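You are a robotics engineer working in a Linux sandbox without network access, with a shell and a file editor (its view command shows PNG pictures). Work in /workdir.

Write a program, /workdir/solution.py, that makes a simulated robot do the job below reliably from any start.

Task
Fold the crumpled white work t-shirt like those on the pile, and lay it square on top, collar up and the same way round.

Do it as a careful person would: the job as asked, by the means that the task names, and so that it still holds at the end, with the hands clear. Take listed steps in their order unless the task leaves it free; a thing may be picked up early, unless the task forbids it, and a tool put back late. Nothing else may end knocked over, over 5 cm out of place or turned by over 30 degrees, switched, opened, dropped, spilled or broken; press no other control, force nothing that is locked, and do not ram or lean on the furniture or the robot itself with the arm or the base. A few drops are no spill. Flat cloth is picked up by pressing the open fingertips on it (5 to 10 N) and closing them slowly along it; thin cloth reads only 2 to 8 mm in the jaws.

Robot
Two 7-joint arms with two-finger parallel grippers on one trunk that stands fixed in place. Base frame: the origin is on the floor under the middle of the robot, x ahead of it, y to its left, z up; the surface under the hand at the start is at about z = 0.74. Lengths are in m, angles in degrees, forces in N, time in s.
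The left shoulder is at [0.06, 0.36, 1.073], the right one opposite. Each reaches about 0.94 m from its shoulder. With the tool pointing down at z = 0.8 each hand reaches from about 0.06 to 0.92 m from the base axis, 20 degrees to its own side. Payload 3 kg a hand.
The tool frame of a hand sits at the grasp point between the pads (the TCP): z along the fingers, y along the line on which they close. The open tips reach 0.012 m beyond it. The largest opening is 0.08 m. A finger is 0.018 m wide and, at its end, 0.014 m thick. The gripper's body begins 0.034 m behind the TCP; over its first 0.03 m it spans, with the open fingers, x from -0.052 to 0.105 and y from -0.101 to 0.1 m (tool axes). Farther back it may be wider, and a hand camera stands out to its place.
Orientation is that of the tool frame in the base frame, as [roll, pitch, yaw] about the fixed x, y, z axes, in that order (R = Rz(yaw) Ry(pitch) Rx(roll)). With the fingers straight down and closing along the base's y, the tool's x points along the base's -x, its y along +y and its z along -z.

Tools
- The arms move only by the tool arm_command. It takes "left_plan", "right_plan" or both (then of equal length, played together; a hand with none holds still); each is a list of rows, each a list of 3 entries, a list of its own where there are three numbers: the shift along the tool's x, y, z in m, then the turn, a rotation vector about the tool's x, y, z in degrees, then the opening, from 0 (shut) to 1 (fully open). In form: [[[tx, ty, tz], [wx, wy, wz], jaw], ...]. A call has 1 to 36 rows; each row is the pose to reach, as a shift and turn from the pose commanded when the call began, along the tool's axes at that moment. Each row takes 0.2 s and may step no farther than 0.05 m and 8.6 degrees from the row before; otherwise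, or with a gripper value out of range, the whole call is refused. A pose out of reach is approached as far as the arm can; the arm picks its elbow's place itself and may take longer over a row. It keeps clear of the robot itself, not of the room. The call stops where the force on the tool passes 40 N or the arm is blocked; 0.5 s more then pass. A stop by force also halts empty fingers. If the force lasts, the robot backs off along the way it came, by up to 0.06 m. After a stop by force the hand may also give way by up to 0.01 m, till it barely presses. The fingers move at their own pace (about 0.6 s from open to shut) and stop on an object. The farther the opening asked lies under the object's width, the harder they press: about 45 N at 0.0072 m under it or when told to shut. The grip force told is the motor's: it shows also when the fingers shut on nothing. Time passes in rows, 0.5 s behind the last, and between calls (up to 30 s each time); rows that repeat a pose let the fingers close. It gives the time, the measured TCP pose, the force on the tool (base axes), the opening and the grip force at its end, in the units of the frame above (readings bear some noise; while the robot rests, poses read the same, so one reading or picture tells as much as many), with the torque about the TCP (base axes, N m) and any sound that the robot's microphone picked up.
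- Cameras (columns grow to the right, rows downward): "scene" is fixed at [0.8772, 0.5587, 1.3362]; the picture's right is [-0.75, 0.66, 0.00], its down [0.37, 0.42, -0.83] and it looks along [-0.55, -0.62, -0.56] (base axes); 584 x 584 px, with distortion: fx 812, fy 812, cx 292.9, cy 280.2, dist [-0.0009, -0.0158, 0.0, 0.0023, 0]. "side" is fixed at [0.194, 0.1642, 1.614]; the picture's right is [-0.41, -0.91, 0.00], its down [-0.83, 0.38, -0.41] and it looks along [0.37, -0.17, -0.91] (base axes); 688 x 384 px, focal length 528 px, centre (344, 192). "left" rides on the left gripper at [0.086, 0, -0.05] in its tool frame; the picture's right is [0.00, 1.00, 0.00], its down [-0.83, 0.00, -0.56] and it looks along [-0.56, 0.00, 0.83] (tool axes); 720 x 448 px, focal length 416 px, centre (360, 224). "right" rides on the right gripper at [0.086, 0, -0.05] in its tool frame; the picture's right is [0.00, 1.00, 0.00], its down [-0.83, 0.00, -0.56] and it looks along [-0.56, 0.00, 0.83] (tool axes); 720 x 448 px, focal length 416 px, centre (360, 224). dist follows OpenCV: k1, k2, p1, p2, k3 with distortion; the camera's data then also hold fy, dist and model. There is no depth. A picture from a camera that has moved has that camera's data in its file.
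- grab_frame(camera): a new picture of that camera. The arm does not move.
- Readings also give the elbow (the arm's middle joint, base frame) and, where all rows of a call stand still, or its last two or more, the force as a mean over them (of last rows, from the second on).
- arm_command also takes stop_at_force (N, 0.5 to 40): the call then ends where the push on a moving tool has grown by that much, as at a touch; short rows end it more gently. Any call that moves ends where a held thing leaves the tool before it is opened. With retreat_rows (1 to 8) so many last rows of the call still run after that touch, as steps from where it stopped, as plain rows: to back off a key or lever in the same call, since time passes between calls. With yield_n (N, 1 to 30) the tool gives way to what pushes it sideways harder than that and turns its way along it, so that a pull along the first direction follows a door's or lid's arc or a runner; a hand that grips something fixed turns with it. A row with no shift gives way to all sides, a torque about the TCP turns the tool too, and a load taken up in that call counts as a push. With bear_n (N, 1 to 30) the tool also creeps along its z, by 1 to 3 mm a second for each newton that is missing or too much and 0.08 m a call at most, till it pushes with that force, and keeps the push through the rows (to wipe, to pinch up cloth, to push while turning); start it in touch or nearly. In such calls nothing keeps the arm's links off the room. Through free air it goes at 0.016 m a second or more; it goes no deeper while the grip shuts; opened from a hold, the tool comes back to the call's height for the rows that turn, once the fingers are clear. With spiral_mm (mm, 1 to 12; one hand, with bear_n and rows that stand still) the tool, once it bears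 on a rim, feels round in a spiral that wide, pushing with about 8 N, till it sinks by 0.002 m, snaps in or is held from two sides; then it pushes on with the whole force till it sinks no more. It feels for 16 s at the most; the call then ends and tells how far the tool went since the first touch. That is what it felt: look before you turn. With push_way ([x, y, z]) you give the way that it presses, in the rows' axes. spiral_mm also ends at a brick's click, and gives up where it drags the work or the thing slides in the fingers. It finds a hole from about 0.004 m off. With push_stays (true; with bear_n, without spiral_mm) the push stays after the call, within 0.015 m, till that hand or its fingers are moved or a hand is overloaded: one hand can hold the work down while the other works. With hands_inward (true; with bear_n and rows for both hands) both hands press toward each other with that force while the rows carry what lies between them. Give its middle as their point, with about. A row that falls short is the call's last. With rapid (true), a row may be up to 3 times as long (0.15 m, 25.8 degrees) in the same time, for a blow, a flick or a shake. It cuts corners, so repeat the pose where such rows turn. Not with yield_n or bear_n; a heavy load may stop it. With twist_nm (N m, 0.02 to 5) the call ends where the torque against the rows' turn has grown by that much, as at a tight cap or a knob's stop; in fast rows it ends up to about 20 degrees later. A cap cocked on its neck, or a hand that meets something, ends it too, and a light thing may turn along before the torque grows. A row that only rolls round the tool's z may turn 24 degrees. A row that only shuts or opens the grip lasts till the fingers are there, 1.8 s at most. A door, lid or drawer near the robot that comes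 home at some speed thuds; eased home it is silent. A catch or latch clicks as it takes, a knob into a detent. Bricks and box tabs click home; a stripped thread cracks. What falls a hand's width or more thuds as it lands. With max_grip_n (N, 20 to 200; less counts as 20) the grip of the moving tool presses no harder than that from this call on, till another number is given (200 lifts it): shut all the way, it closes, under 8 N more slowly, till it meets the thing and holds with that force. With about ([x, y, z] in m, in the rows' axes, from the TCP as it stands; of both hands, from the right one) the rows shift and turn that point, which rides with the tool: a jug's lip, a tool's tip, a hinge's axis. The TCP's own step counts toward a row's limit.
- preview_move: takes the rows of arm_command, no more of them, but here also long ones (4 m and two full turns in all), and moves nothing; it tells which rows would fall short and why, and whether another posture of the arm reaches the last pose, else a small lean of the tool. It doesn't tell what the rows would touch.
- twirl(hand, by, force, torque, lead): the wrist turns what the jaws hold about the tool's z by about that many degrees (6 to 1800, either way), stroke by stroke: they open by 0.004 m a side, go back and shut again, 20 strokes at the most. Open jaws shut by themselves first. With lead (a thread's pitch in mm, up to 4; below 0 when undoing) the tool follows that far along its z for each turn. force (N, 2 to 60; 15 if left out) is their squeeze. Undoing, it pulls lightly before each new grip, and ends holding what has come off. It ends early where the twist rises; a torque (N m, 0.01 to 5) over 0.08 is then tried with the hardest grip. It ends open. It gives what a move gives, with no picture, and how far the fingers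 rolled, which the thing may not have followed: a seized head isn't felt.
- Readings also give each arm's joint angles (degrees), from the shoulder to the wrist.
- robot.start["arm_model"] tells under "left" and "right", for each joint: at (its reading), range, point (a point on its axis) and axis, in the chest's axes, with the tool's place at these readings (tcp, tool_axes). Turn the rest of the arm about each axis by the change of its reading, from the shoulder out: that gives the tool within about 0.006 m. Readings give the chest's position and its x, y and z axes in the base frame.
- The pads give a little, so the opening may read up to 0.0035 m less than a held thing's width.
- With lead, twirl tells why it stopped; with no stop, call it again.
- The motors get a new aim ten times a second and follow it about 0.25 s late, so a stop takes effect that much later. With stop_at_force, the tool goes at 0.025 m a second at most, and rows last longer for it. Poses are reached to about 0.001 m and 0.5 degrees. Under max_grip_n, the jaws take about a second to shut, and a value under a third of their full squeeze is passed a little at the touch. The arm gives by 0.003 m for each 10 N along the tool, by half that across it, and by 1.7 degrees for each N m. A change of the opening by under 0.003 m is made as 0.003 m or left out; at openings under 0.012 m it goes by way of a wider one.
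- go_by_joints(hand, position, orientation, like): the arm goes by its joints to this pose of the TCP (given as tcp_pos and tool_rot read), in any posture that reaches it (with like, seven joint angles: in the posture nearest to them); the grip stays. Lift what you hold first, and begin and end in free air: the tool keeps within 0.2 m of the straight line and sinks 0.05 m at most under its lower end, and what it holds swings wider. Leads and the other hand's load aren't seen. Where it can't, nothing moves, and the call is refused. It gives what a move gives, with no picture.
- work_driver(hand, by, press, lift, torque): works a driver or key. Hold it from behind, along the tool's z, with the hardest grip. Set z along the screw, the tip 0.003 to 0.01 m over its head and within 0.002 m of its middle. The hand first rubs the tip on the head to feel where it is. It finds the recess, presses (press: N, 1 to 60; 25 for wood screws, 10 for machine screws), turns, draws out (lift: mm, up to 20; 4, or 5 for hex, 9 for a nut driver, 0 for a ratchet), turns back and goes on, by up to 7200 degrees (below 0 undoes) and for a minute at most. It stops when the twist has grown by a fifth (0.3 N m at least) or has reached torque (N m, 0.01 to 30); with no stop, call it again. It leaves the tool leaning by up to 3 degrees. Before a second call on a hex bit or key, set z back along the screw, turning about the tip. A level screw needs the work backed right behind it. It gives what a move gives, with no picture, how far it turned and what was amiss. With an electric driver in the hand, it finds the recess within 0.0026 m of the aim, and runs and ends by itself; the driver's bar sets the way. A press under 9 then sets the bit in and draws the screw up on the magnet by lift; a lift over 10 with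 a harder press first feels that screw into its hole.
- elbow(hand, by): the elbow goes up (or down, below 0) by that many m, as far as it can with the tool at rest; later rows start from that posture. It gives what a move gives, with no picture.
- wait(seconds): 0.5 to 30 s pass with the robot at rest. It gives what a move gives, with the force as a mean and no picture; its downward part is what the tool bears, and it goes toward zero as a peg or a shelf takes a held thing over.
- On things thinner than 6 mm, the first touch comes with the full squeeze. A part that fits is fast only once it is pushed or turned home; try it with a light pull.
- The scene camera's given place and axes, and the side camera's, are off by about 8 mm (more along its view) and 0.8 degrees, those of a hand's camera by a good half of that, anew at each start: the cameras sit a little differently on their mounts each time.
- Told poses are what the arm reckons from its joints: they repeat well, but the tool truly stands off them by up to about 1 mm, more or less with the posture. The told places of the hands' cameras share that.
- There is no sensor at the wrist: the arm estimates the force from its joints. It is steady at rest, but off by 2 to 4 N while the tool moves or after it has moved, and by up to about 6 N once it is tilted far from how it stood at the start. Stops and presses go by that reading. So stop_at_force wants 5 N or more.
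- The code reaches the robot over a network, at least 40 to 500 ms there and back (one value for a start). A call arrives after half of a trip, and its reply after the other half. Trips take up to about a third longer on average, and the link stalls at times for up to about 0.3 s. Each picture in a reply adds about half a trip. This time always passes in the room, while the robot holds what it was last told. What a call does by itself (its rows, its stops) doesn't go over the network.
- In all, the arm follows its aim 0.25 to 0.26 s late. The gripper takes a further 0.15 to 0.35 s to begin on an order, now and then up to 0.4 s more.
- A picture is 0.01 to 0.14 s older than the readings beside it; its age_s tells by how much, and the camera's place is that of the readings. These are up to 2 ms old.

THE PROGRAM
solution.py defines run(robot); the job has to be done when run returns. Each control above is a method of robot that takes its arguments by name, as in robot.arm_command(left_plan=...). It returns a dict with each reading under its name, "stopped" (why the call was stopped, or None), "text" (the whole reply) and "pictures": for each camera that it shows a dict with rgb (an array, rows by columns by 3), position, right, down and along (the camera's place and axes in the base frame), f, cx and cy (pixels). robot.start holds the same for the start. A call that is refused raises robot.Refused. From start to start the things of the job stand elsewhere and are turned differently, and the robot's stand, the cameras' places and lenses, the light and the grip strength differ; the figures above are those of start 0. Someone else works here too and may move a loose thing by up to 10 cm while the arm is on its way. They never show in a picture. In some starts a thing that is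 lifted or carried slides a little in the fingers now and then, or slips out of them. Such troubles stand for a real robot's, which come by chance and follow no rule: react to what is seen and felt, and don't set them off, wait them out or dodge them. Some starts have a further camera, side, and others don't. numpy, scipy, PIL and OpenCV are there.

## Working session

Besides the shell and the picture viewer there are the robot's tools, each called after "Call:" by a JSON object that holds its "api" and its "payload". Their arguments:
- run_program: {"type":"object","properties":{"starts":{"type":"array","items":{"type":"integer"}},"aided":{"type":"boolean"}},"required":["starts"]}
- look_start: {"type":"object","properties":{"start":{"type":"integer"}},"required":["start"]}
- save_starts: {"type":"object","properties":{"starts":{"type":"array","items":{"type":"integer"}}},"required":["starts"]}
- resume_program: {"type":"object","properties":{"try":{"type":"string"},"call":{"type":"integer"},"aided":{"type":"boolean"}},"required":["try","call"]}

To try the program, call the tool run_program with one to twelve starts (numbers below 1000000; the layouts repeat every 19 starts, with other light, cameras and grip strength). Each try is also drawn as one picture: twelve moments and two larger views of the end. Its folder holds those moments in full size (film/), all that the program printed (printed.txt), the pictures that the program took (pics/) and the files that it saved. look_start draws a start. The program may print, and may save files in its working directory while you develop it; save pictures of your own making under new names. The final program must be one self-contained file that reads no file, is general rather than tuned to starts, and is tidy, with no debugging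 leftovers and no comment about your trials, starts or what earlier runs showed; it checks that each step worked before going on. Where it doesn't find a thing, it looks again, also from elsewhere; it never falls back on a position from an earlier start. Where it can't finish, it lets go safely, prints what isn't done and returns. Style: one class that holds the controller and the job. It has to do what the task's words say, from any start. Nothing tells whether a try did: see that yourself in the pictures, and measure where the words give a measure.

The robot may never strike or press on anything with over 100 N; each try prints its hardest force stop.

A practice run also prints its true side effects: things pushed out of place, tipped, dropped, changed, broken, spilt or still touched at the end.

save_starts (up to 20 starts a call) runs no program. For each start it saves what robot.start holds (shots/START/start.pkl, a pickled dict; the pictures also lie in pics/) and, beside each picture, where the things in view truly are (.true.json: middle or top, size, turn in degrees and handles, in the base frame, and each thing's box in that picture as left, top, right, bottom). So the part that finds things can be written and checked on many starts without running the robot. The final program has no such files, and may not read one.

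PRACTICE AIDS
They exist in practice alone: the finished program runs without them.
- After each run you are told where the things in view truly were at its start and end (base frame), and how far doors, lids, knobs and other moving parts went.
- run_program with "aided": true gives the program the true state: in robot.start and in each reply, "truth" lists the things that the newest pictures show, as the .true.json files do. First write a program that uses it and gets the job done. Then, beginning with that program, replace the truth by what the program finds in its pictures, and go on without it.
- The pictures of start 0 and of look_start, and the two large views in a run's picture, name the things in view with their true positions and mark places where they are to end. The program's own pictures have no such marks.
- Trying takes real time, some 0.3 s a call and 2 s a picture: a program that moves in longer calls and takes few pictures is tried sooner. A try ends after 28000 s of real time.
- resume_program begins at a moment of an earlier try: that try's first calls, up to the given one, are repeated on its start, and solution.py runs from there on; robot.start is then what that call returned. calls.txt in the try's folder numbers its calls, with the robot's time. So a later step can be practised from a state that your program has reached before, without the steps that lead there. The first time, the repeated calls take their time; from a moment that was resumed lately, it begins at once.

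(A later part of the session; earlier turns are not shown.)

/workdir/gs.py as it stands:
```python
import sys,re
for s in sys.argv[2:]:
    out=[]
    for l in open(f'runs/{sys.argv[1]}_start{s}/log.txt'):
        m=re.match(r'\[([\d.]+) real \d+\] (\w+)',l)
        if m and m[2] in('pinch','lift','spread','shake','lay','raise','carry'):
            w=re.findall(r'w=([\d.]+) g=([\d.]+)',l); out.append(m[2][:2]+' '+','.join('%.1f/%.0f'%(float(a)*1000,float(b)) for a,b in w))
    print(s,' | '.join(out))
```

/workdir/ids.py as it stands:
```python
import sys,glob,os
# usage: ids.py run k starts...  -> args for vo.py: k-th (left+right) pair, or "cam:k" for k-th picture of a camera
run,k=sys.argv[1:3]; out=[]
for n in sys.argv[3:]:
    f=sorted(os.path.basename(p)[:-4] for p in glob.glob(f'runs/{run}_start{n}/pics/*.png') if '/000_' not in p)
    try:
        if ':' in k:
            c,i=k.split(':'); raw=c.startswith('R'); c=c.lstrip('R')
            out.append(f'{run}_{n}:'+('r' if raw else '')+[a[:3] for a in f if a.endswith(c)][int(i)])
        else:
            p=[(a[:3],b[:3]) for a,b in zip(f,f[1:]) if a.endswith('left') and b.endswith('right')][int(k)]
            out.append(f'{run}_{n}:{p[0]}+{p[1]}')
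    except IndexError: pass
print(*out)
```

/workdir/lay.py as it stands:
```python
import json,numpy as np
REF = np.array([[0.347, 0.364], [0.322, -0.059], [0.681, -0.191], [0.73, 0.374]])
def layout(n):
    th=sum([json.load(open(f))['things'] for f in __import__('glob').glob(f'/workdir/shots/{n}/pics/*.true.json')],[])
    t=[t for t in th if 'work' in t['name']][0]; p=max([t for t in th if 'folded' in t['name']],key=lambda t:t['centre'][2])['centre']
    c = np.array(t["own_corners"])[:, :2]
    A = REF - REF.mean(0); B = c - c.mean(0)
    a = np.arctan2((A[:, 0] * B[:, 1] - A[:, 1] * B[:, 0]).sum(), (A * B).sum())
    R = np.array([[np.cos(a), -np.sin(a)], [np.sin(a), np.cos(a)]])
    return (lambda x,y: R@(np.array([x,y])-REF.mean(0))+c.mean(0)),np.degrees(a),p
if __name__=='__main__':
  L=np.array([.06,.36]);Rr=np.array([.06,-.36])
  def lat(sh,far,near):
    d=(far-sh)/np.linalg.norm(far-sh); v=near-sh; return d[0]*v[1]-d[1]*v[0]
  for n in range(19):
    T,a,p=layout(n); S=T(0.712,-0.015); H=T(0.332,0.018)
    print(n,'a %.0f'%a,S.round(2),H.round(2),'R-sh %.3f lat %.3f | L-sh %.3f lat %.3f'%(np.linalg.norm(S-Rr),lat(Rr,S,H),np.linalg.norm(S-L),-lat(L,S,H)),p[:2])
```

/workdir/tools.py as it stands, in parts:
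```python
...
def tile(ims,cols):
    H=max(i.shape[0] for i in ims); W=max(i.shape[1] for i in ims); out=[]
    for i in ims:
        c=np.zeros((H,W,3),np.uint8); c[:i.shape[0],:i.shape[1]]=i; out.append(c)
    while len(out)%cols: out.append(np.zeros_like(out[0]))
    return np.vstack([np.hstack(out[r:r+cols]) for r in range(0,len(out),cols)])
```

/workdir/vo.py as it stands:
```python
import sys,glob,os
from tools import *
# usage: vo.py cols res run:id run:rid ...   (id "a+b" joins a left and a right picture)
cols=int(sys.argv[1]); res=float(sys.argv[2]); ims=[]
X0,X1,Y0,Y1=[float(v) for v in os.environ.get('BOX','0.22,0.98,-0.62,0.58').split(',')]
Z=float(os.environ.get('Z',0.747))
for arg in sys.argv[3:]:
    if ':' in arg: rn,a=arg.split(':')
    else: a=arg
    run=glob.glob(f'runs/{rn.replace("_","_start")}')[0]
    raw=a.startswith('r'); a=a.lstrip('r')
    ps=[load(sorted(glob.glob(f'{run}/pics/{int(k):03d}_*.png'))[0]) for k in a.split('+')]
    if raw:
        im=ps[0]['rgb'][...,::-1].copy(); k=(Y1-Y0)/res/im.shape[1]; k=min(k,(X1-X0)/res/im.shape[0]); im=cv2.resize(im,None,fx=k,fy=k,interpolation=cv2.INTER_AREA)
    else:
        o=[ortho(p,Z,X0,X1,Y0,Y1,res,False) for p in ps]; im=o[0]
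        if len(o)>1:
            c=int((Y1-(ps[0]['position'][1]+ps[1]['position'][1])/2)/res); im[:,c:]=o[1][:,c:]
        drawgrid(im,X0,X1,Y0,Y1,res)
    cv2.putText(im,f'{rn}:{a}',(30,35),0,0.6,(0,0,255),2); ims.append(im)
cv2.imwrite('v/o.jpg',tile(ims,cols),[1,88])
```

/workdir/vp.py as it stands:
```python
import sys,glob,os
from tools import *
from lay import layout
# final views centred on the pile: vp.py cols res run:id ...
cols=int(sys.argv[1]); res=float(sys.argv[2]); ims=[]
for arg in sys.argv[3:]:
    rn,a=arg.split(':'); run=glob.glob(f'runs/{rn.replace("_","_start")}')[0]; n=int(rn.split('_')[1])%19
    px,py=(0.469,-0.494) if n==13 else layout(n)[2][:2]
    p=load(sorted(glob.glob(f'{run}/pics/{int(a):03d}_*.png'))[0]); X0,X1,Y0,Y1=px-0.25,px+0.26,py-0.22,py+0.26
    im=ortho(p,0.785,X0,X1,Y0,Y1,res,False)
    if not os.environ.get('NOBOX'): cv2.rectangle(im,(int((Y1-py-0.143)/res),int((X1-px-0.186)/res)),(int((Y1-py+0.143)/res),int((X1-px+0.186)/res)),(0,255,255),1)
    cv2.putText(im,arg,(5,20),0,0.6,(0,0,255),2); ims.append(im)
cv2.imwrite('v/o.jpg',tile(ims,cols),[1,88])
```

Call:
{"api": "run_program", "payload": {"starts": [22,20,23,33,26,27,28,32,19,25,31,21], "aided": true}}

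```text
start 22: the program ran to its end; ended at 91 s after 31 calls; force stops 0; side effects: none; picture: runs/012_start22/film.png
truly, at the start (base frame, m): white work t-shirt middle [0.567, -0.075, 0.752], its own corners (two of the hem, then the upper outer ends) [[0.334, 0.163, 0.742], [0.31, -0.261, 0.742], [0.669, -0.391, 0.757], [0.717, 0.173, 0.741]], the middle of its top edge [0.719, -0.096, 0.745], 55% lying open; folded white t-shirt middle [0.469, -0.594, 0.769], turned -89.0 degrees; folded white t-shirt middle [0.486, -0.589, 0.749], turned -91.0 degrees
truly, at the end (base frame, m): white work t-shirt middle [0.422, -0.592, 0.794], its own corners (two of the hem, then the upper outer ends) [[0.542, -0.513, 0.781], [0.504, -0.634, 0.79], [0.53, -0.565, 0.78], [0.525, -0.477, 0.794]], the middle of its top edge [0.619, -0.571, 0.781], 31% lying open

start 20: the program ran to its end; ended at 80 s after 31 calls; force stops 0; side effects: none; picture: runs/012_start20/film.png
truly, at the start (base frame, m): white work t-shirt middle [0.666, 0.024, 0.752], its own corners (two of the hem, then the upper outer ends) [[0.43, 0.258, 0.742], [0.412, -0.166, 0.742], [0.774, -0.291, 0.757], [0.813, 0.274, 0.741]], the middle of its top edge [0.819, 0.005, 0.745], 55% lying open; folded white t-shirt middle [0.569, -0.494, 0.769], turned -89.0 degrees; folded white t-shirt middle [0.586, -0.489, 0.749], turned -91.0 degrees
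truly, at the end (base frame, m): white work t-shirt middle [0.518, -0.497, 0.792], its own corners (two of the hem, then the upper outer ends) [[0.635, -0.426, 0.781], [0.635, -0.532, 0.781], [0.635, -0.477, 0.787], [0.58, -0.418, 0.789]], the middle of its top edge [0.703, -0.508, 0.781], 29% lying open

start 23: the program ran to its end; ended at 88 s after 31 calls; force stops 0; side effects: none; picture: runs/012_start23/film.png
truly, at the start (base frame, m): white work t-shirt middle [0.546, -0.019, 0.752], its own corners (two of the hem, then the upper outer ends) [[0.286, 0.188, 0.742], [0.315, -0.236, 0.742], [0.688, -0.32, 0.757], [0.664, 0.246, 0.741]], the middle of its top edge [0.699, -0.021, 0.745], 55% lying open; folded white t-shirt middle [0.469, -0.544, 0.769], turned -89.0 degrees; folded white t-shirt middle [0.486, -0.539, 0.749], turned -91.0 degrees
truly, at the end (base frame, m): white work t-shirt middle [0.428, -0.55, 0.793], its own corners (two of the hem, then the upper outer ends) [[0.48, -0.482, 0.787], [0.5, -0.621, 0.794], [0.537, -0.656, 0.781], [0.528, -0.511, 0.78]], the middle of its top edge [0.653, -0.557, 0.79], 34% lying open

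start 33: the program ran to its end; ended at 80 s after 31 calls; force stops 0; side effects: none; picture: runs/012_start33/film.png
truly, at the start (base frame, m): white work t-shirt middle [0.606, 0.049, 0.752], its own corners (two of the hem, then the upper outer ends) [[0.354, 0.265, 0.742], [0.367, -0.159, 0.742], [0.736, -0.258, 0.757], [0.735, 0.309, 0.741]], the middle of its top edge [0.76, 0.041, 0.746], 54% lying open; folded white t-shirt middle [0.519, -0.494, 0.769], turned -89.0 degrees; folded white t-shirt middle [0.536, -0.489, 0.749], turned -91.0 degrees
truly, at the end (base frame, m): white work t-shirt middle [0.471, -0.498, 0.792], its own corners (two of the hem, then the upper outer ends) [[0.593, -0.43, 0.782], [0.584, -0.566, 0.787], [0.584, -0.472, 0.783], [0.556, -0.436, 0.796]], the middle of its top edge [0.644, -0.505, 0.781], 30% lying open

start 26: the program ran to its end; ended at 74 s after 31 calls; force stops 0; side effects: none; picture: runs/012_start26/film.png
truly, at the start (base frame, m): white work t-shirt middle [0.649, 0.069, 0.752], its own corners (two of the hem, then the upper outer ends) [[0.398, 0.289, 0.742], [0.407, -0.136, 0.742], [0.776, -0.239, 0.757], [0.78, 0.328, 0.741]], the middle of its top edge [0.802, 0.059, 0.746], 55% lying open; folded white t-shirt middle [0.569, -0.444, 0.769], turned -89.0 degrees; folded white t-shirt middle [0.586, -0.439, 0.749], turned -91.0 degrees
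truly, at the end (base frame, m): white work t-shirt middle [0.523, -0.448, 0.793], its own corners (two of the hem, then the upper outer ends) [[0.657, -0.337, 0.783], [0.642, -0.561, 0.783], [0.612, -0.463, 0.785], [0.582, -0.357, 0.797]], the middle of its top edge [0.694, -0.439, 0.781], 30% lying open

start 27: the program ran to its end; ended at 85 s after 31 calls; force stops 0; side effects: none; picture: runs/012_start27/film.png
truly, at the start (base frame, m): white work t-shirt middle [0.659, 0.081, 0.752], its own corners (two of the hem, then the upper outer ends) [[0.405, 0.296, 0.742], [0.422, -0.128, 0.742], [0.792, -0.224, 0.757], [0.785, 0.343, 0.741]], the middle of its top edge [0.812, 0.074, 0.745], 55% lying open; folded white t-shirt middle [0.569, -0.444, 0.769], turned -89.0 degrees; folded white t-shirt middle [0.586, -0.439, 0.749], turned -91.0 degrees
truly, at the end (base frame, m): white work t-shirt middle [0.522, -0.461, 0.792], its own corners (two of the hem, then the upper outer ends) [[0.606, -0.436, 0.787], [0.609, -0.539, 0.788], [0.621, -0.466, 0.784], [0.609, -0.381, 0.783]], the middle of its top edge [0.73, -0.446, 0.781], 31% lying open

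start 28: the program ran to its end; ended at 72 s after 25 calls; force stops 0; side effects: none; picture: runs/012_start28/film.png
truly, at the start (base frame, m): white work t-shirt middle [0.695, 0.155, 0.752], its own corners (two of the hem, then the upper outer ends) [[0.432, 0.358, 0.742], [0.467, -0.065, 0.742], [0.841, -0.144, 0.757], [0.81, 0.421, 0.741]], the middle of its top edge [0.849, 0.154, 0.745], 55% lying open; folded white t-shirt middle [0.569, -0.394, 0.769], turned -89.0 degrees; folded white t-shirt middle [0.586, -0.389, 0.749], turned -91.0 degrees
truly, at the end (base frame, m): white work t-shirt middle [0.612, 0.077, 0.748], its own corners (two of the hem, then the upper outer ends) [[0.616, 0.445, 0.742], [0.502, 0.411, 0.741], [0.709, -0.107, 0.757], [0.712, -0.041, 0.741]], the middle of its top edge [0.687, -0.215, 0.742], 51% lying open; folded white t-shirt middle [0.569, -0.394, 0.769], turned -89.0 degrees; folded white t-shirt middle [0.586, -0.389, 0.749], turned -91.0 degrees

start 32: the program ran to its end; ended at 79 s after 31 calls; force stops 0; side effects: none; picture: runs/012_start32/film.png
truly, at the start (base frame, m): white work t-shirt middle [0.577, 0.044, 0.752], its own corners (two of the hem, then the upper outer ends) [[0.359, 0.296, 0.742], [0.309, -0.125, 0.742], [0.659, -0.278, 0.757], [0.742, 0.282, 0.741]], the middle of its top edge [0.727, 0.013, 0.746], 55% lying open; folded white t-shirt middle [0.469, -0.494, 0.769], turned -89.0 degrees; folded white t-shirt middle [0.486, -0.489, 0.749], turned -91.0 degrees
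truly, at the end (base frame, m): white work t-shirt middle [0.42, -0.512, 0.793], its own corners (two of the hem, then the upper outer ends) [[0.533, -0.41, 0.784], [0.517, -0.529, 0.792], [0.503, -0.481, 0.784], [0.499, -0.467, 0.785]], the middle of its top edge [0.606, -0.537, 0.781], 30% lying open

start 19: the program ran to its end; ended at 76 s after 31 calls; force stops 0; side effects: none; picture: runs/012_start19/film.png
truly, at the start (base frame, m): white work t-shirt middle [0.578, 0.126, 0.752], its own corners (two of the hem, then the upper outer ends) [[0.347, 0.365, 0.742], [0.322, -0.059, 0.742], [0.681, -0.19, 0.757], [0.73, 0.374, 0.741]], the middle of its top edge [0.73, 0.104, 0.745], 55% lying open; folded white t-shirt middle [0.469, -0.394, 0.769], turned -89.0 degrees; folded white t-shirt middle [0.486, -0.389, 0.749], turned -91.0 degrees
truly, at the end (base frame, m): white work t-shirt middle [0.418, -0.403, 0.793], its own corners (two of the hem, then the upper outer ends) [[0.527, -0.34, 0.791], [0.526, -0.466, 0.791], [0.508, -0.459, 0.791], [0.501, -0.323, 0.796]], the middle of its top edge [0.614, -0.421, 0.781], 31% lying open

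start 25: the program ran to its end; ended at 83 s after 31 calls; force stops 0; side effects: none; picture: runs/012_start25/film.png
truly, at the start (base frame, m): white work t-shirt middle [0.545, 0.146, 0.752], its own corners (two of the hem, then the upper outer ends) [[0.339, 0.406, 0.742], [0.271, -0.013, 0.742], [0.615, -0.18, 0.757], [0.721, 0.377, 0.741]], the middle of its top edge [0.694, 0.109, 0.745], 55% lying open; folded white t-shirt middle [0.419, -0.394, 0.769], turned -89.0 degrees; folded white t-shirt middle [0.436, -0.389, 0.749], turned -91.0 degrees
truly, at the end (base frame, m): white work t-shirt middle [0.369, -0.401, 0.792], its own corners (two of the hem, then the upper outer ends) [[0.503, -0.32, 0.782], [0.497, -0.445, 0.781], [0.474, -0.373, 0.792], [0.439, -0.336, 0.786]], the middle of its top edge [0.548, -0.418, 0.781], 28% lying open

start 31: the program ran to its end; ended at 75 s after 31 calls; force stops 0; side effects: none; picture: runs/012_start31/film.png
truly, at the start (base frame, m): white work t-shirt middle [0.514, 0.0, 0.752], its own corners (two of the hem, then the upper outer ends) [[0.236, 0.183, 0.742], [0.303, -0.236, 0.742], [0.681, -0.288, 0.757], [0.609, 0.274, 0.741]], the middle of its top edge [0.667, 0.011, 0.745], 55% lying open; folded white t-shirt middle [0.419, -0.544, 0.769], turned -89.0 degrees; folded white t-shirt middle [0.436, -0.539, 0.749], turned -91.0 degrees
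truly, at the end (base frame, m): white work t-shirt middle [0.388, -0.558, 0.795], its own corners (two of the hem, then the upper outer ends) [[0.489, -0.495, 0.784], [0.464, -0.604, 0.785], [0.488, -0.58, 0.78], [0.457, -0.458, 0.78]], the middle of its top edge [0.587, -0.555, 0.792], 31% lying open

start 21: the program ran to its end; ended at 85 s after 31 calls; force stops 0; side effects: none; picture: runs/012_start21/film.png
truly, at the start (base frame, m): white work t-shirt middle [0.604, 0.107, 0.752], its own corners (two of the hem, then the upper outer ends) [[0.34, 0.31, 0.742], [0.377, -0.113, 0.742], [0.751, -0.192, 0.757], [0.718, 0.374, 0.741]], the middle of its top edge [0.757, 0.107, 0.745], 55% lying open; folded white t-shirt middle [0.519, -0.444, 0.769], turned -89.0 degrees; folded white t-shirt middle [0.536, -0.439, 0.749], turned -91.0 degrees
truly, at the end (base frame, m): white work t-shirt middle [0.478, -0.452, 0.795], its own corners (two of the hem, then the upper outer ends) [[0.607, -0.359, 0.782], [0.587, -0.513, 0.781], [0.592, -0.437, 0.793], [0.542, -0.434, 0.794]], the middle of its top edge [0.651, -0.437, 0.781], 28% lying open
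```

```bash
cd /workdir; S="22 20 23 33 26 27 32 19 25 31 21"; for s in $S; do echo "$s: $(head -1 runs/012_start$s/log.txt) $(grep "  hang" runs/012_start$s/log.txt | head -1)"; grep "^strip" runs/012_start$s/log.txt | cut -c1-200; grep "truth" runs/012_start$s/log.txt | tail -1 | grep -o "'corners.*'own" ; done; python3 gs.py 012 $S;  python3 vp.py 6 0.0019 $(python3 ids.py 012 right:-1 $S); tail -12 runs/012_start28/log.txt | cut -c1-330; grep TEXT runs/012_start*/log.txt | cut -c1-100
```

```text
22: 3 {}    hang 0.39 tilt 17 dy 0.0
strip 11.6 len 0.671 0.06:0.002+0.280 0.14:0.001+0.289 0.22:0.004+0.286 0.30:0.006+0.283 0.38:0.004+0.289 0.46:0.002+0.289 0.54:0.002+0.279 0.62:0.002+0.266
'corners': [[0.28, -0.451, 0.791], [0.27, -0.732, 0.803], [0.604, -0.735, 0.786], [0.575, -0.448, 0.791]], 'top_z': 0.837, 'own
20: 1 {'hy': 0.07}    hang 0.39 tilt 17 dy 0.0
strip 12.2 len 0.683 0.06:0.003+0.266 0.14:0.005+0.267 0.22:0.009+0.267 0.30:0.011+0.261 0.38:0.011+0.261 0.46:0.011+0.254 0.54:0.006+0.252 0.62:0.000+0.246
'corners': [[0.363, -0.368, 0.793], [0.367, -0.635, 0.794], [0.7, -0.645, 0.788], [0.684, -0.353, 0.788]], 'top_z': 0.825, 'own
23: 4 {'hy': 0.045, 'ds': 0.01}    hang 0.39 tilt 12 dy 0.0
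strip 13.4 len 0.671 0.06:0.003+0.281 0.14:0.003+0.290 0.22:0.009+0.285 0.30:0.013+0.282 0.38:0.016+0.277 0.46:0.015+0.264 0.54:0.012+0.252 0.62:0.005+0.233
'corners': [[0.265, -0.398, 0.787], [0.266, -0.677, 0.784], [0.589, -0.701, 0.78], [0.609, -0.4, 0.783]], 'top_z': 0.83, 'own
33: 14 {'hy': 0.07, 'ds': 0.01, 'dh': -0.05}    hang 0.39 tilt 12 dy 0.0
strip 12.2 len 0.674 0.06:0.001+0.269 0.14:0.002+0.274 0.22:0.007+0.271 0.30:0.008+0.269 0.38:0.008+0.269 0.46:0.007+0.267 0.54:0.005+0.261 0.62:0.002+0.249
'corners': [[0.325, -0.35, 0.786], [0.328, -0.637, 0.817], [0.642, -0.651, 0.782], [0.605, -0.326, 0.765]], 'top_z': 0.824, 'own
26: 7 {'ds': 0.0, 'dh': -0.03}    hang 0.39 tilt 11 dy 0.0
strip 12.3 len 0.691 0.06:0.001+0.263 0.14:0.001+0.279 0.22:0.005+0.280 0.30:0.005+0.282 0.38:0.005+0.283 0.46:0.003+0.287 0.54:0.004+0.287 0.62:0.000+0.286
'corners': [[0.37, -0.306, 0.797], [0.369, -0.593, 0.786], [0.692, -0.601, 0.784], [0.701, -0.332, 0.802]], 'top_z': 0.827, 'own
27: 8 {'hy': 0.045, 'inset': 0.055}    hang 0.39 tilt 12 dy 0.0
strip 12.5 len 0.674 0.06:0.004+0.273 0.14:0.000+0.282 0.22:0.002+0.283 0.30:0.000+0.284 0.38:0.002+0.284 0.46:0.002+0.280 0.54:0.003+0.268 0.62:0.006+0.251
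'corners': [[0.357, -0.594, 0.789], [0.687, -0.62, 0.781], [0.709, -0.323, 0.796], [0.363, -0.313, 0.782]], 'top_z': 0.823, 'own
32: 13 {'hy': 0.085, 'sy': 0.012}    hang 0.39 tilt 6 dy 0.0
strip 13.9 len 0.695 0.06:0.001+0.266 0.14:0.001+0.285 0.22:0.003+0.282 0.30:0.003+0.279 0.38:0.007+0.281 0.46:0.007+0.286 0.54:0.006+0.282 0.62:0.006+0.277
'corners': [[0.261, -0.362, 0.798], [0.268, -0.634, 0.798], [0.595, -0.67, 0.774], [0.559, -0.349, 0.788]], 'top_z': 0.819, 'own
19: 0 {'inset': 0.055, 'lean': 0}    hang 0.39 tilt 0 dy 0.0
strip 12.0 len 0.675 0.06:0.004+0.268 0.14:0.002+0.283 0.22:0.007+0.280 0.30:0.008+0.282 0.38:0.016+0.276 0.46:0.018+0.269 0.54:0.008+0.272 0.62:0.002+0.266
'corners': [[0.274, -0.242, 0.775], [0.264, -0.536, 0.784], [0.595, -0.539, 0.775], [0.59, -0.267, 0.787]], 'top_z': 0.826, 'own
25: 6 {'hy': 0.07, 'low': 0.12}    hang 0.39 tilt 0 dy 0.0
strip 11.7 len 0.693 0.06:0.000+0.259 0.14:0.003+0.264 0.22:0.007+0.262 0.30:0.006+0.265 0.38:0.007+0.262 0.46:0.008+0.258 0.54:0.005+0.256 0.62:0.002+0.253
'corners': [[0.209, -0.525, 0.782], [0.528, -0.553, 0.778], [0.544, -0.278, 0.79], [0.218, -0.262, 0.791]], 'top_z': 0.827, 'own
31: 12 {'hy': 0.062, 'lean': 25, 'sy': 0.012, 'ds': 0.01}    hang 0.39 tilt 8 dy 0.0
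strip 11.6 len 0.665 0.06:0.000+0.280 0.14:0.005+0.275 0.22:0.011+0.270 0.30:0.013+0.275 0.38:0.013+0.275 0.46:0.012+0.269 0.54:0.008+0.262 0.62:0.003+0.256
'corners': [[0.215, -0.671, 0.799], [0.565, -0.696, 0.774], [0.533, -0.432, 0.785], [0.252, -0.395, 0.767]], 'top_z': 0.84, 'own
21: 2 {'hy': 0.062, 'sy': -0.004, 'ds': 0.01, 'dh': -0.05}    hang 0.39 tilt 6 dy 0.0
strip 11.8 len 0.695 0.06:0.001+0.258 0.14:0.004+0.272 0.22:0.010+0.271 0.30:0.013+0.270 0.38:0.012+0.271 0.46:0.012+0.269 0.54:0.013+0.268 0.62:0.010+0.268
'corners': [[0.319, -0.577, 0.808], [0.637, -0.602, 0.779], [0.652, -0.345, 0.798], [0.327, -0.325, 0.788]], 'top_z': 0.829, 'own
22 pi 5.8/6,4.2/36 | li 5.2/4,4.1/36 | sp 3.4/39,4.1/37 | sh 3.4/39,4.2/36 | la 3.4/40,4.2/36 | pi 7.0/27,6.8/20 | ra 7.0/28,6.7/20 | ca 6.7/26,6.5/19 | la 6.7/26,6.5/19
20 pi 7.6/6,4.6/22 | li 3.7/22,4.4/22 | sp 4.1/21,4.4/22 | sh 4.1/22,4.4/22 | la 4.1/22,4.4/22 | pi 7.6/16,8.3/14 | ra 7.1/15,8.0/14 | ca 6.7/14,7.6/14 | la 6.4/14,7.6/13
23 pi 5.6/3,7.8/7 | li 2.2/26,4.4/26 | sp 2.2/26,4.4/26 | sh 2.2/26,4.4/26 | la 2.2/26,4.4/26 | pi 5.2/26,7.0/14 | ra 5.2/26,6.7/12 | ca 5.2/26,5.9/11 | la 4.8/26,5.9/11
33 pi 6.7/8,4.1/45 | li 3.2/45,4.1/45 | sp 3.2/45,4.1/45 | sh 3.2/44,4.1/45 | la 3.2/45,4.1/45 | pi 7.5/27,6.1/26 | ra 7.2/26,5.5/45 | ca 7.0/24,5.5/45 | la 6.7/25,5.5/45
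26 pi 4.0/29,4.0/28 | li 3.6/28,3.8/29 | sp 3.6/30,3.8/30 | sh 3.6/29,3.8/29 | la 3.6/28,3.8/29 | pi 7.2/15,6.4/21 | ra 7.2/14,6.2/21 | ca 6.8/13,6.2/20 | la 6.8/13,6.0/20
27 pi 8.4/11,6.2/6 | li 7.3/6,4.1/42 | sp 8.1/9,4.1/42 | sh 7.8/8,4.1/42 | la 7.8/8,4.1/42 | pi 7.3/24,6.5/23 | ra 7.3/24,6.5/24 | ca 7.0/22,6.2/23 | la 7.0/22,6.2/23
32 pi 5.9/5,7.8/5 | li 3.7/35,4.8/35 | sp 4.1/35,4.8/35 | sh 3.7/35,4.8/35 | la 3.7/35,4.8/34 | pi 7.0/18,7.0/18 | ra 7.0/18,6.7/17 | ca 6.7/16,6.7/16 | la 6.7/16,6.7/16
19 pi 3.6/43,4.1/40 | li 3.1/43,4.1/40 | sp 3.1/43,4.1/40 | sh 3.1/43,4.1/40 | la 3.1/43,4.1/40 | pi 6.7/26,7.9/31 | ra 6.7/26,7.9/31 | ca 6.7/25,7.7/29 | la 6.7/25,7.7/30
25 pi 6.4/8,5.8/5 | li 3.2/34,5.4/3 | sp 3.5/34,3.8/34 | sh 3.2/35,3.8/34 | la 3.2/34,3.8/34 | pi 8.0/24,7.0/23 | ra 7.4/23,6.7/23 | ca 7.0/22,6.7/22 | la 7.0/21,6.7/23
31 pi 3.6/43,4.7/43 | li 3.5/43,4.3/43 | sp 3.5/43,4.3/43 | sh 3.5/43,4.3/43 | la 3.5/43,4.2/43 | pi 6.7/24,7.9/26 | ra 6.1/22,7.6/25 | ca 5.3/43,7.5/25 | la 5.3/44,7.4/25
21 pi 8.1/6,6.8/4 | li 2.9/28,3.8/28 | sp 2.9/28,3.8/28 | sh 2.9/28,3.8/28 | la 2.9/28,3.8/28 | pi 6.4/14,7.9/14 | ra 6.2/13,7.2/12 | ca 6.2/13,6.9/12 | la 6.2/14,7.0/11
span 0.5815876949190849
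[48.1 real 487] shake  | l [0.4379, 0.4014, 1.3052] F=[2.8, -4.2, -2.1] w=0.0036 g=22.0 q=[19, -31, -17, 113, -8, 97, -165] | r [0.5582, -0.1703, 1.2902] F=[-2.4, 4.8, 0.2] w=0.0042 g=22.4 q=[1, -3, 19, 90, 1, 93, -82]
[49.6 real 508] back  | l [0.4392, 0.4013, 1.3042] F=[3.1, -5.7, -1.0] w=0.0036 g=21.6 q=[19, -31, -17, 113, -9, 97, -165] | r [0.5605, -0.168, 1.2893] F=[-1.3, 4.0, -1.0] w=0.0042 g=22.1 q=[1, -3, 19, 89, 1, 93, -82]
[56.1 real 649] lay  | l [0.4298, 0.3983, 0.7692] F=[2.5, -4.6, 0.7] w=0.0036 g=21.7 q=[-9, 22, 7, 164, 13, -21, -183] | r [0.5517, -0.1699, 0.7683] F=[-0.1, 3.9, -0.2] w=0.0042 g=21.5 q=[20, 30, -4, 136, -30, -2, -55]
[64.4 real 760] release  | l [0.4291, 0.4006, 0.8487] F=[-0.7, 0.6, 0.0] w=0.0316 g=0.0 q=[23, 1, -40, 166, -49, -2, -136] | r [0.5507, -0.1718, 0.8483] F=[0.5, 0.0, -0.8] w=0.0322 g=0.0 q=[11, 17, 7, 141, -25, 8, -60]
[67.8 real 765] survey  | l [0.4596, 0.3002, 1.3999] F=[0.8, 1.7, -1.5] w=0.0801 g=0.0 q=[7, -3, 0, 69, 3, 132, 9] | r [0.4608, -0.08, 1.4002] F=[-1.1, -0.4, 2.1] w=0.0801 g=0.0 q=[11, 12, 24, 51, 7, 129, 40]
   truth {'centre': [0.612, 0.077, 0.748], 'corners': [[0.409, 0.395, 0.742], [0.567, -0.23, 0.752], [0.758, -0.21, 0.755], [0.676, 0.453, 0.752]], 'top_z': 0.776, 'own_corners': [[0.616, 0.445, 0.742], [0.502, 0.411, 0.741], [0.709, -0.107, 0.757], [0.712, -0.041, 0.741]], 'lies_open': 0.51, 'neck': [0.687, -0.215, 0.742]}
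strip -1.7 len 1.009 0.06:0.008+0.352 0.14:0.002+0.360 0.22:0.002+0.360 0.30:0.029+0.304 0.38:0.141+0.246 0.46:0.112+0.276 0.54:0.098+0.274 0.62:0.080+0.272
   SHORT left [0.723, -0.196, 0.849] [0.689, -0.133, 0.919, -158.476, 9.44, -18.089, 1.0] [22.3, 48.3, 19.7, 77.4, -7.9, 38.2, -119.6]
   SHORT right [0.579, -0.192, 0.849] [0.567, -0.182, 0.904, -1.484, 9.202, -0.04, 1.0] [3.5, 10.8, 15.5, 135.7, -13.6, 25.7, 31.9]
[71.5 real 771] over  | l [0.6892, -0.1326, 0.9186] F=[2.2, 0.2, -0.1] w=0.0801 g=0.1 q=[22, 48, 20, 77, -8, 38, -120] | r [0.5672, -0.1818, 0.9042] F=[-0.9, -0.5, -0.6] w=0.0801 g=0.1 q=[4, 11, 16, 136, -14, 26, 32]
   TEXT time: 71.5 left_tcp_pos: [0.6892, -0.1326, 0.9186] left_tool_rot: [159.7, -2.1, 21.9] left_wrist_force: [2.2, 0.2, -0.1] left_moment: [0.07, 0.2, -0.03] left_grip_width: 0.0801 left_grasp_force: 0.1 left_joint angles: [22.3, 48.3, 19.7, 77.4, -7.9, 38.2, -119.6] left_elbow: [0.315, 0.2253, 1.2251] left hand out of reach,
runs/012_start28/log.txt:   TEXT time: 45.6 left_tcp_pos: [0.4846, 0.4237, 1.3035] left_tool_rot: [1
runs/012_start28/log.txt:   TEXT time: 71.5 left_tcp_pos: [0.6892, -0.1326, 0.9186] left_tool_rot: [
runs/012_start31/log.txt:   TEXT time: 68.6 left_tcp_pos: [0.2807, -0.4489, 0.8634] left_tool_rot: [
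```

View /workdir/v/o.jpg

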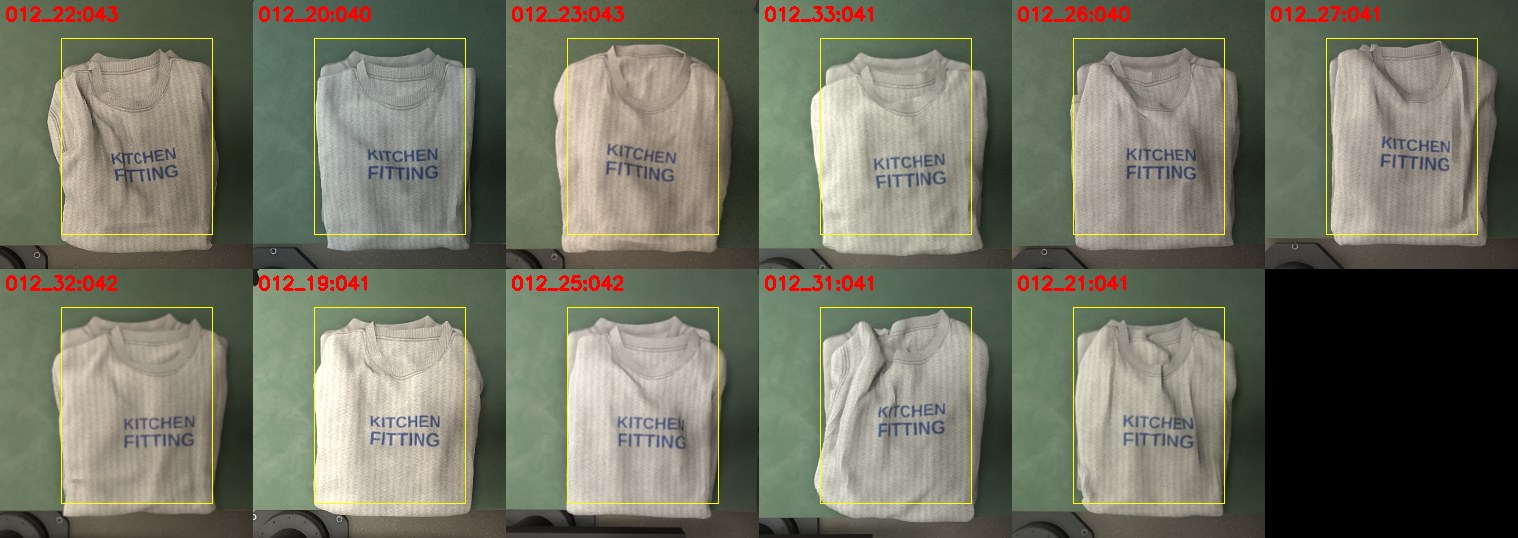

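```bash
cd /workdir && ls runs/012_start19/pics | grep png | tr '\n' ' '; python3 - <<'E'
from tools import *
ims=[]
for s in (19,32):
    for k in ('002','004','006'):
        ims.append(cv2.resize(cv2.imread(f'runs/012_start{s}/pics/{k}_right.png'),None,fx=0.7,fy=0.7,interpolation=cv2.INTER_AREA))
cv2.imwrite('v/o.jpg',tile(ims,3),[1,88])
E
cat runs/012_start19/pics/004_right.json
```

```text
000_left.png 000_right.png 000_scene.png 000_side.png 002_right.png 004_right.png 007_right.png 022_left.png 023_right.png 030_scene.png 033_left.png 034_right.png 041_right.png {"position": [0.3935, -0.0636, 1.4338], "right": [0.0245, 0.9857, 0.1663], "down": [0.9603, -0.0694, 0.27], "along": [0.2777, 0.1531, -0.9483], "f": 416.3, "cx": 360.0, "cy": 224.0, "age_s": 0.028}[ WARN:0@0.053] global loadsave.cpp:275 findDecoder imread_('runs/012_start19/pics/006_right.png'): can't open/read file: check file path/integrity
Traceback (most recent call last):
  File "<stdin>", line 5, in <module>
cv2.error: OpenCV(4.12.0) /io/opencv/modules/imgproc/src/resize.cpp:4208: error: (-215:Assertion failed) !ssize.empty() in function 'resize'
```

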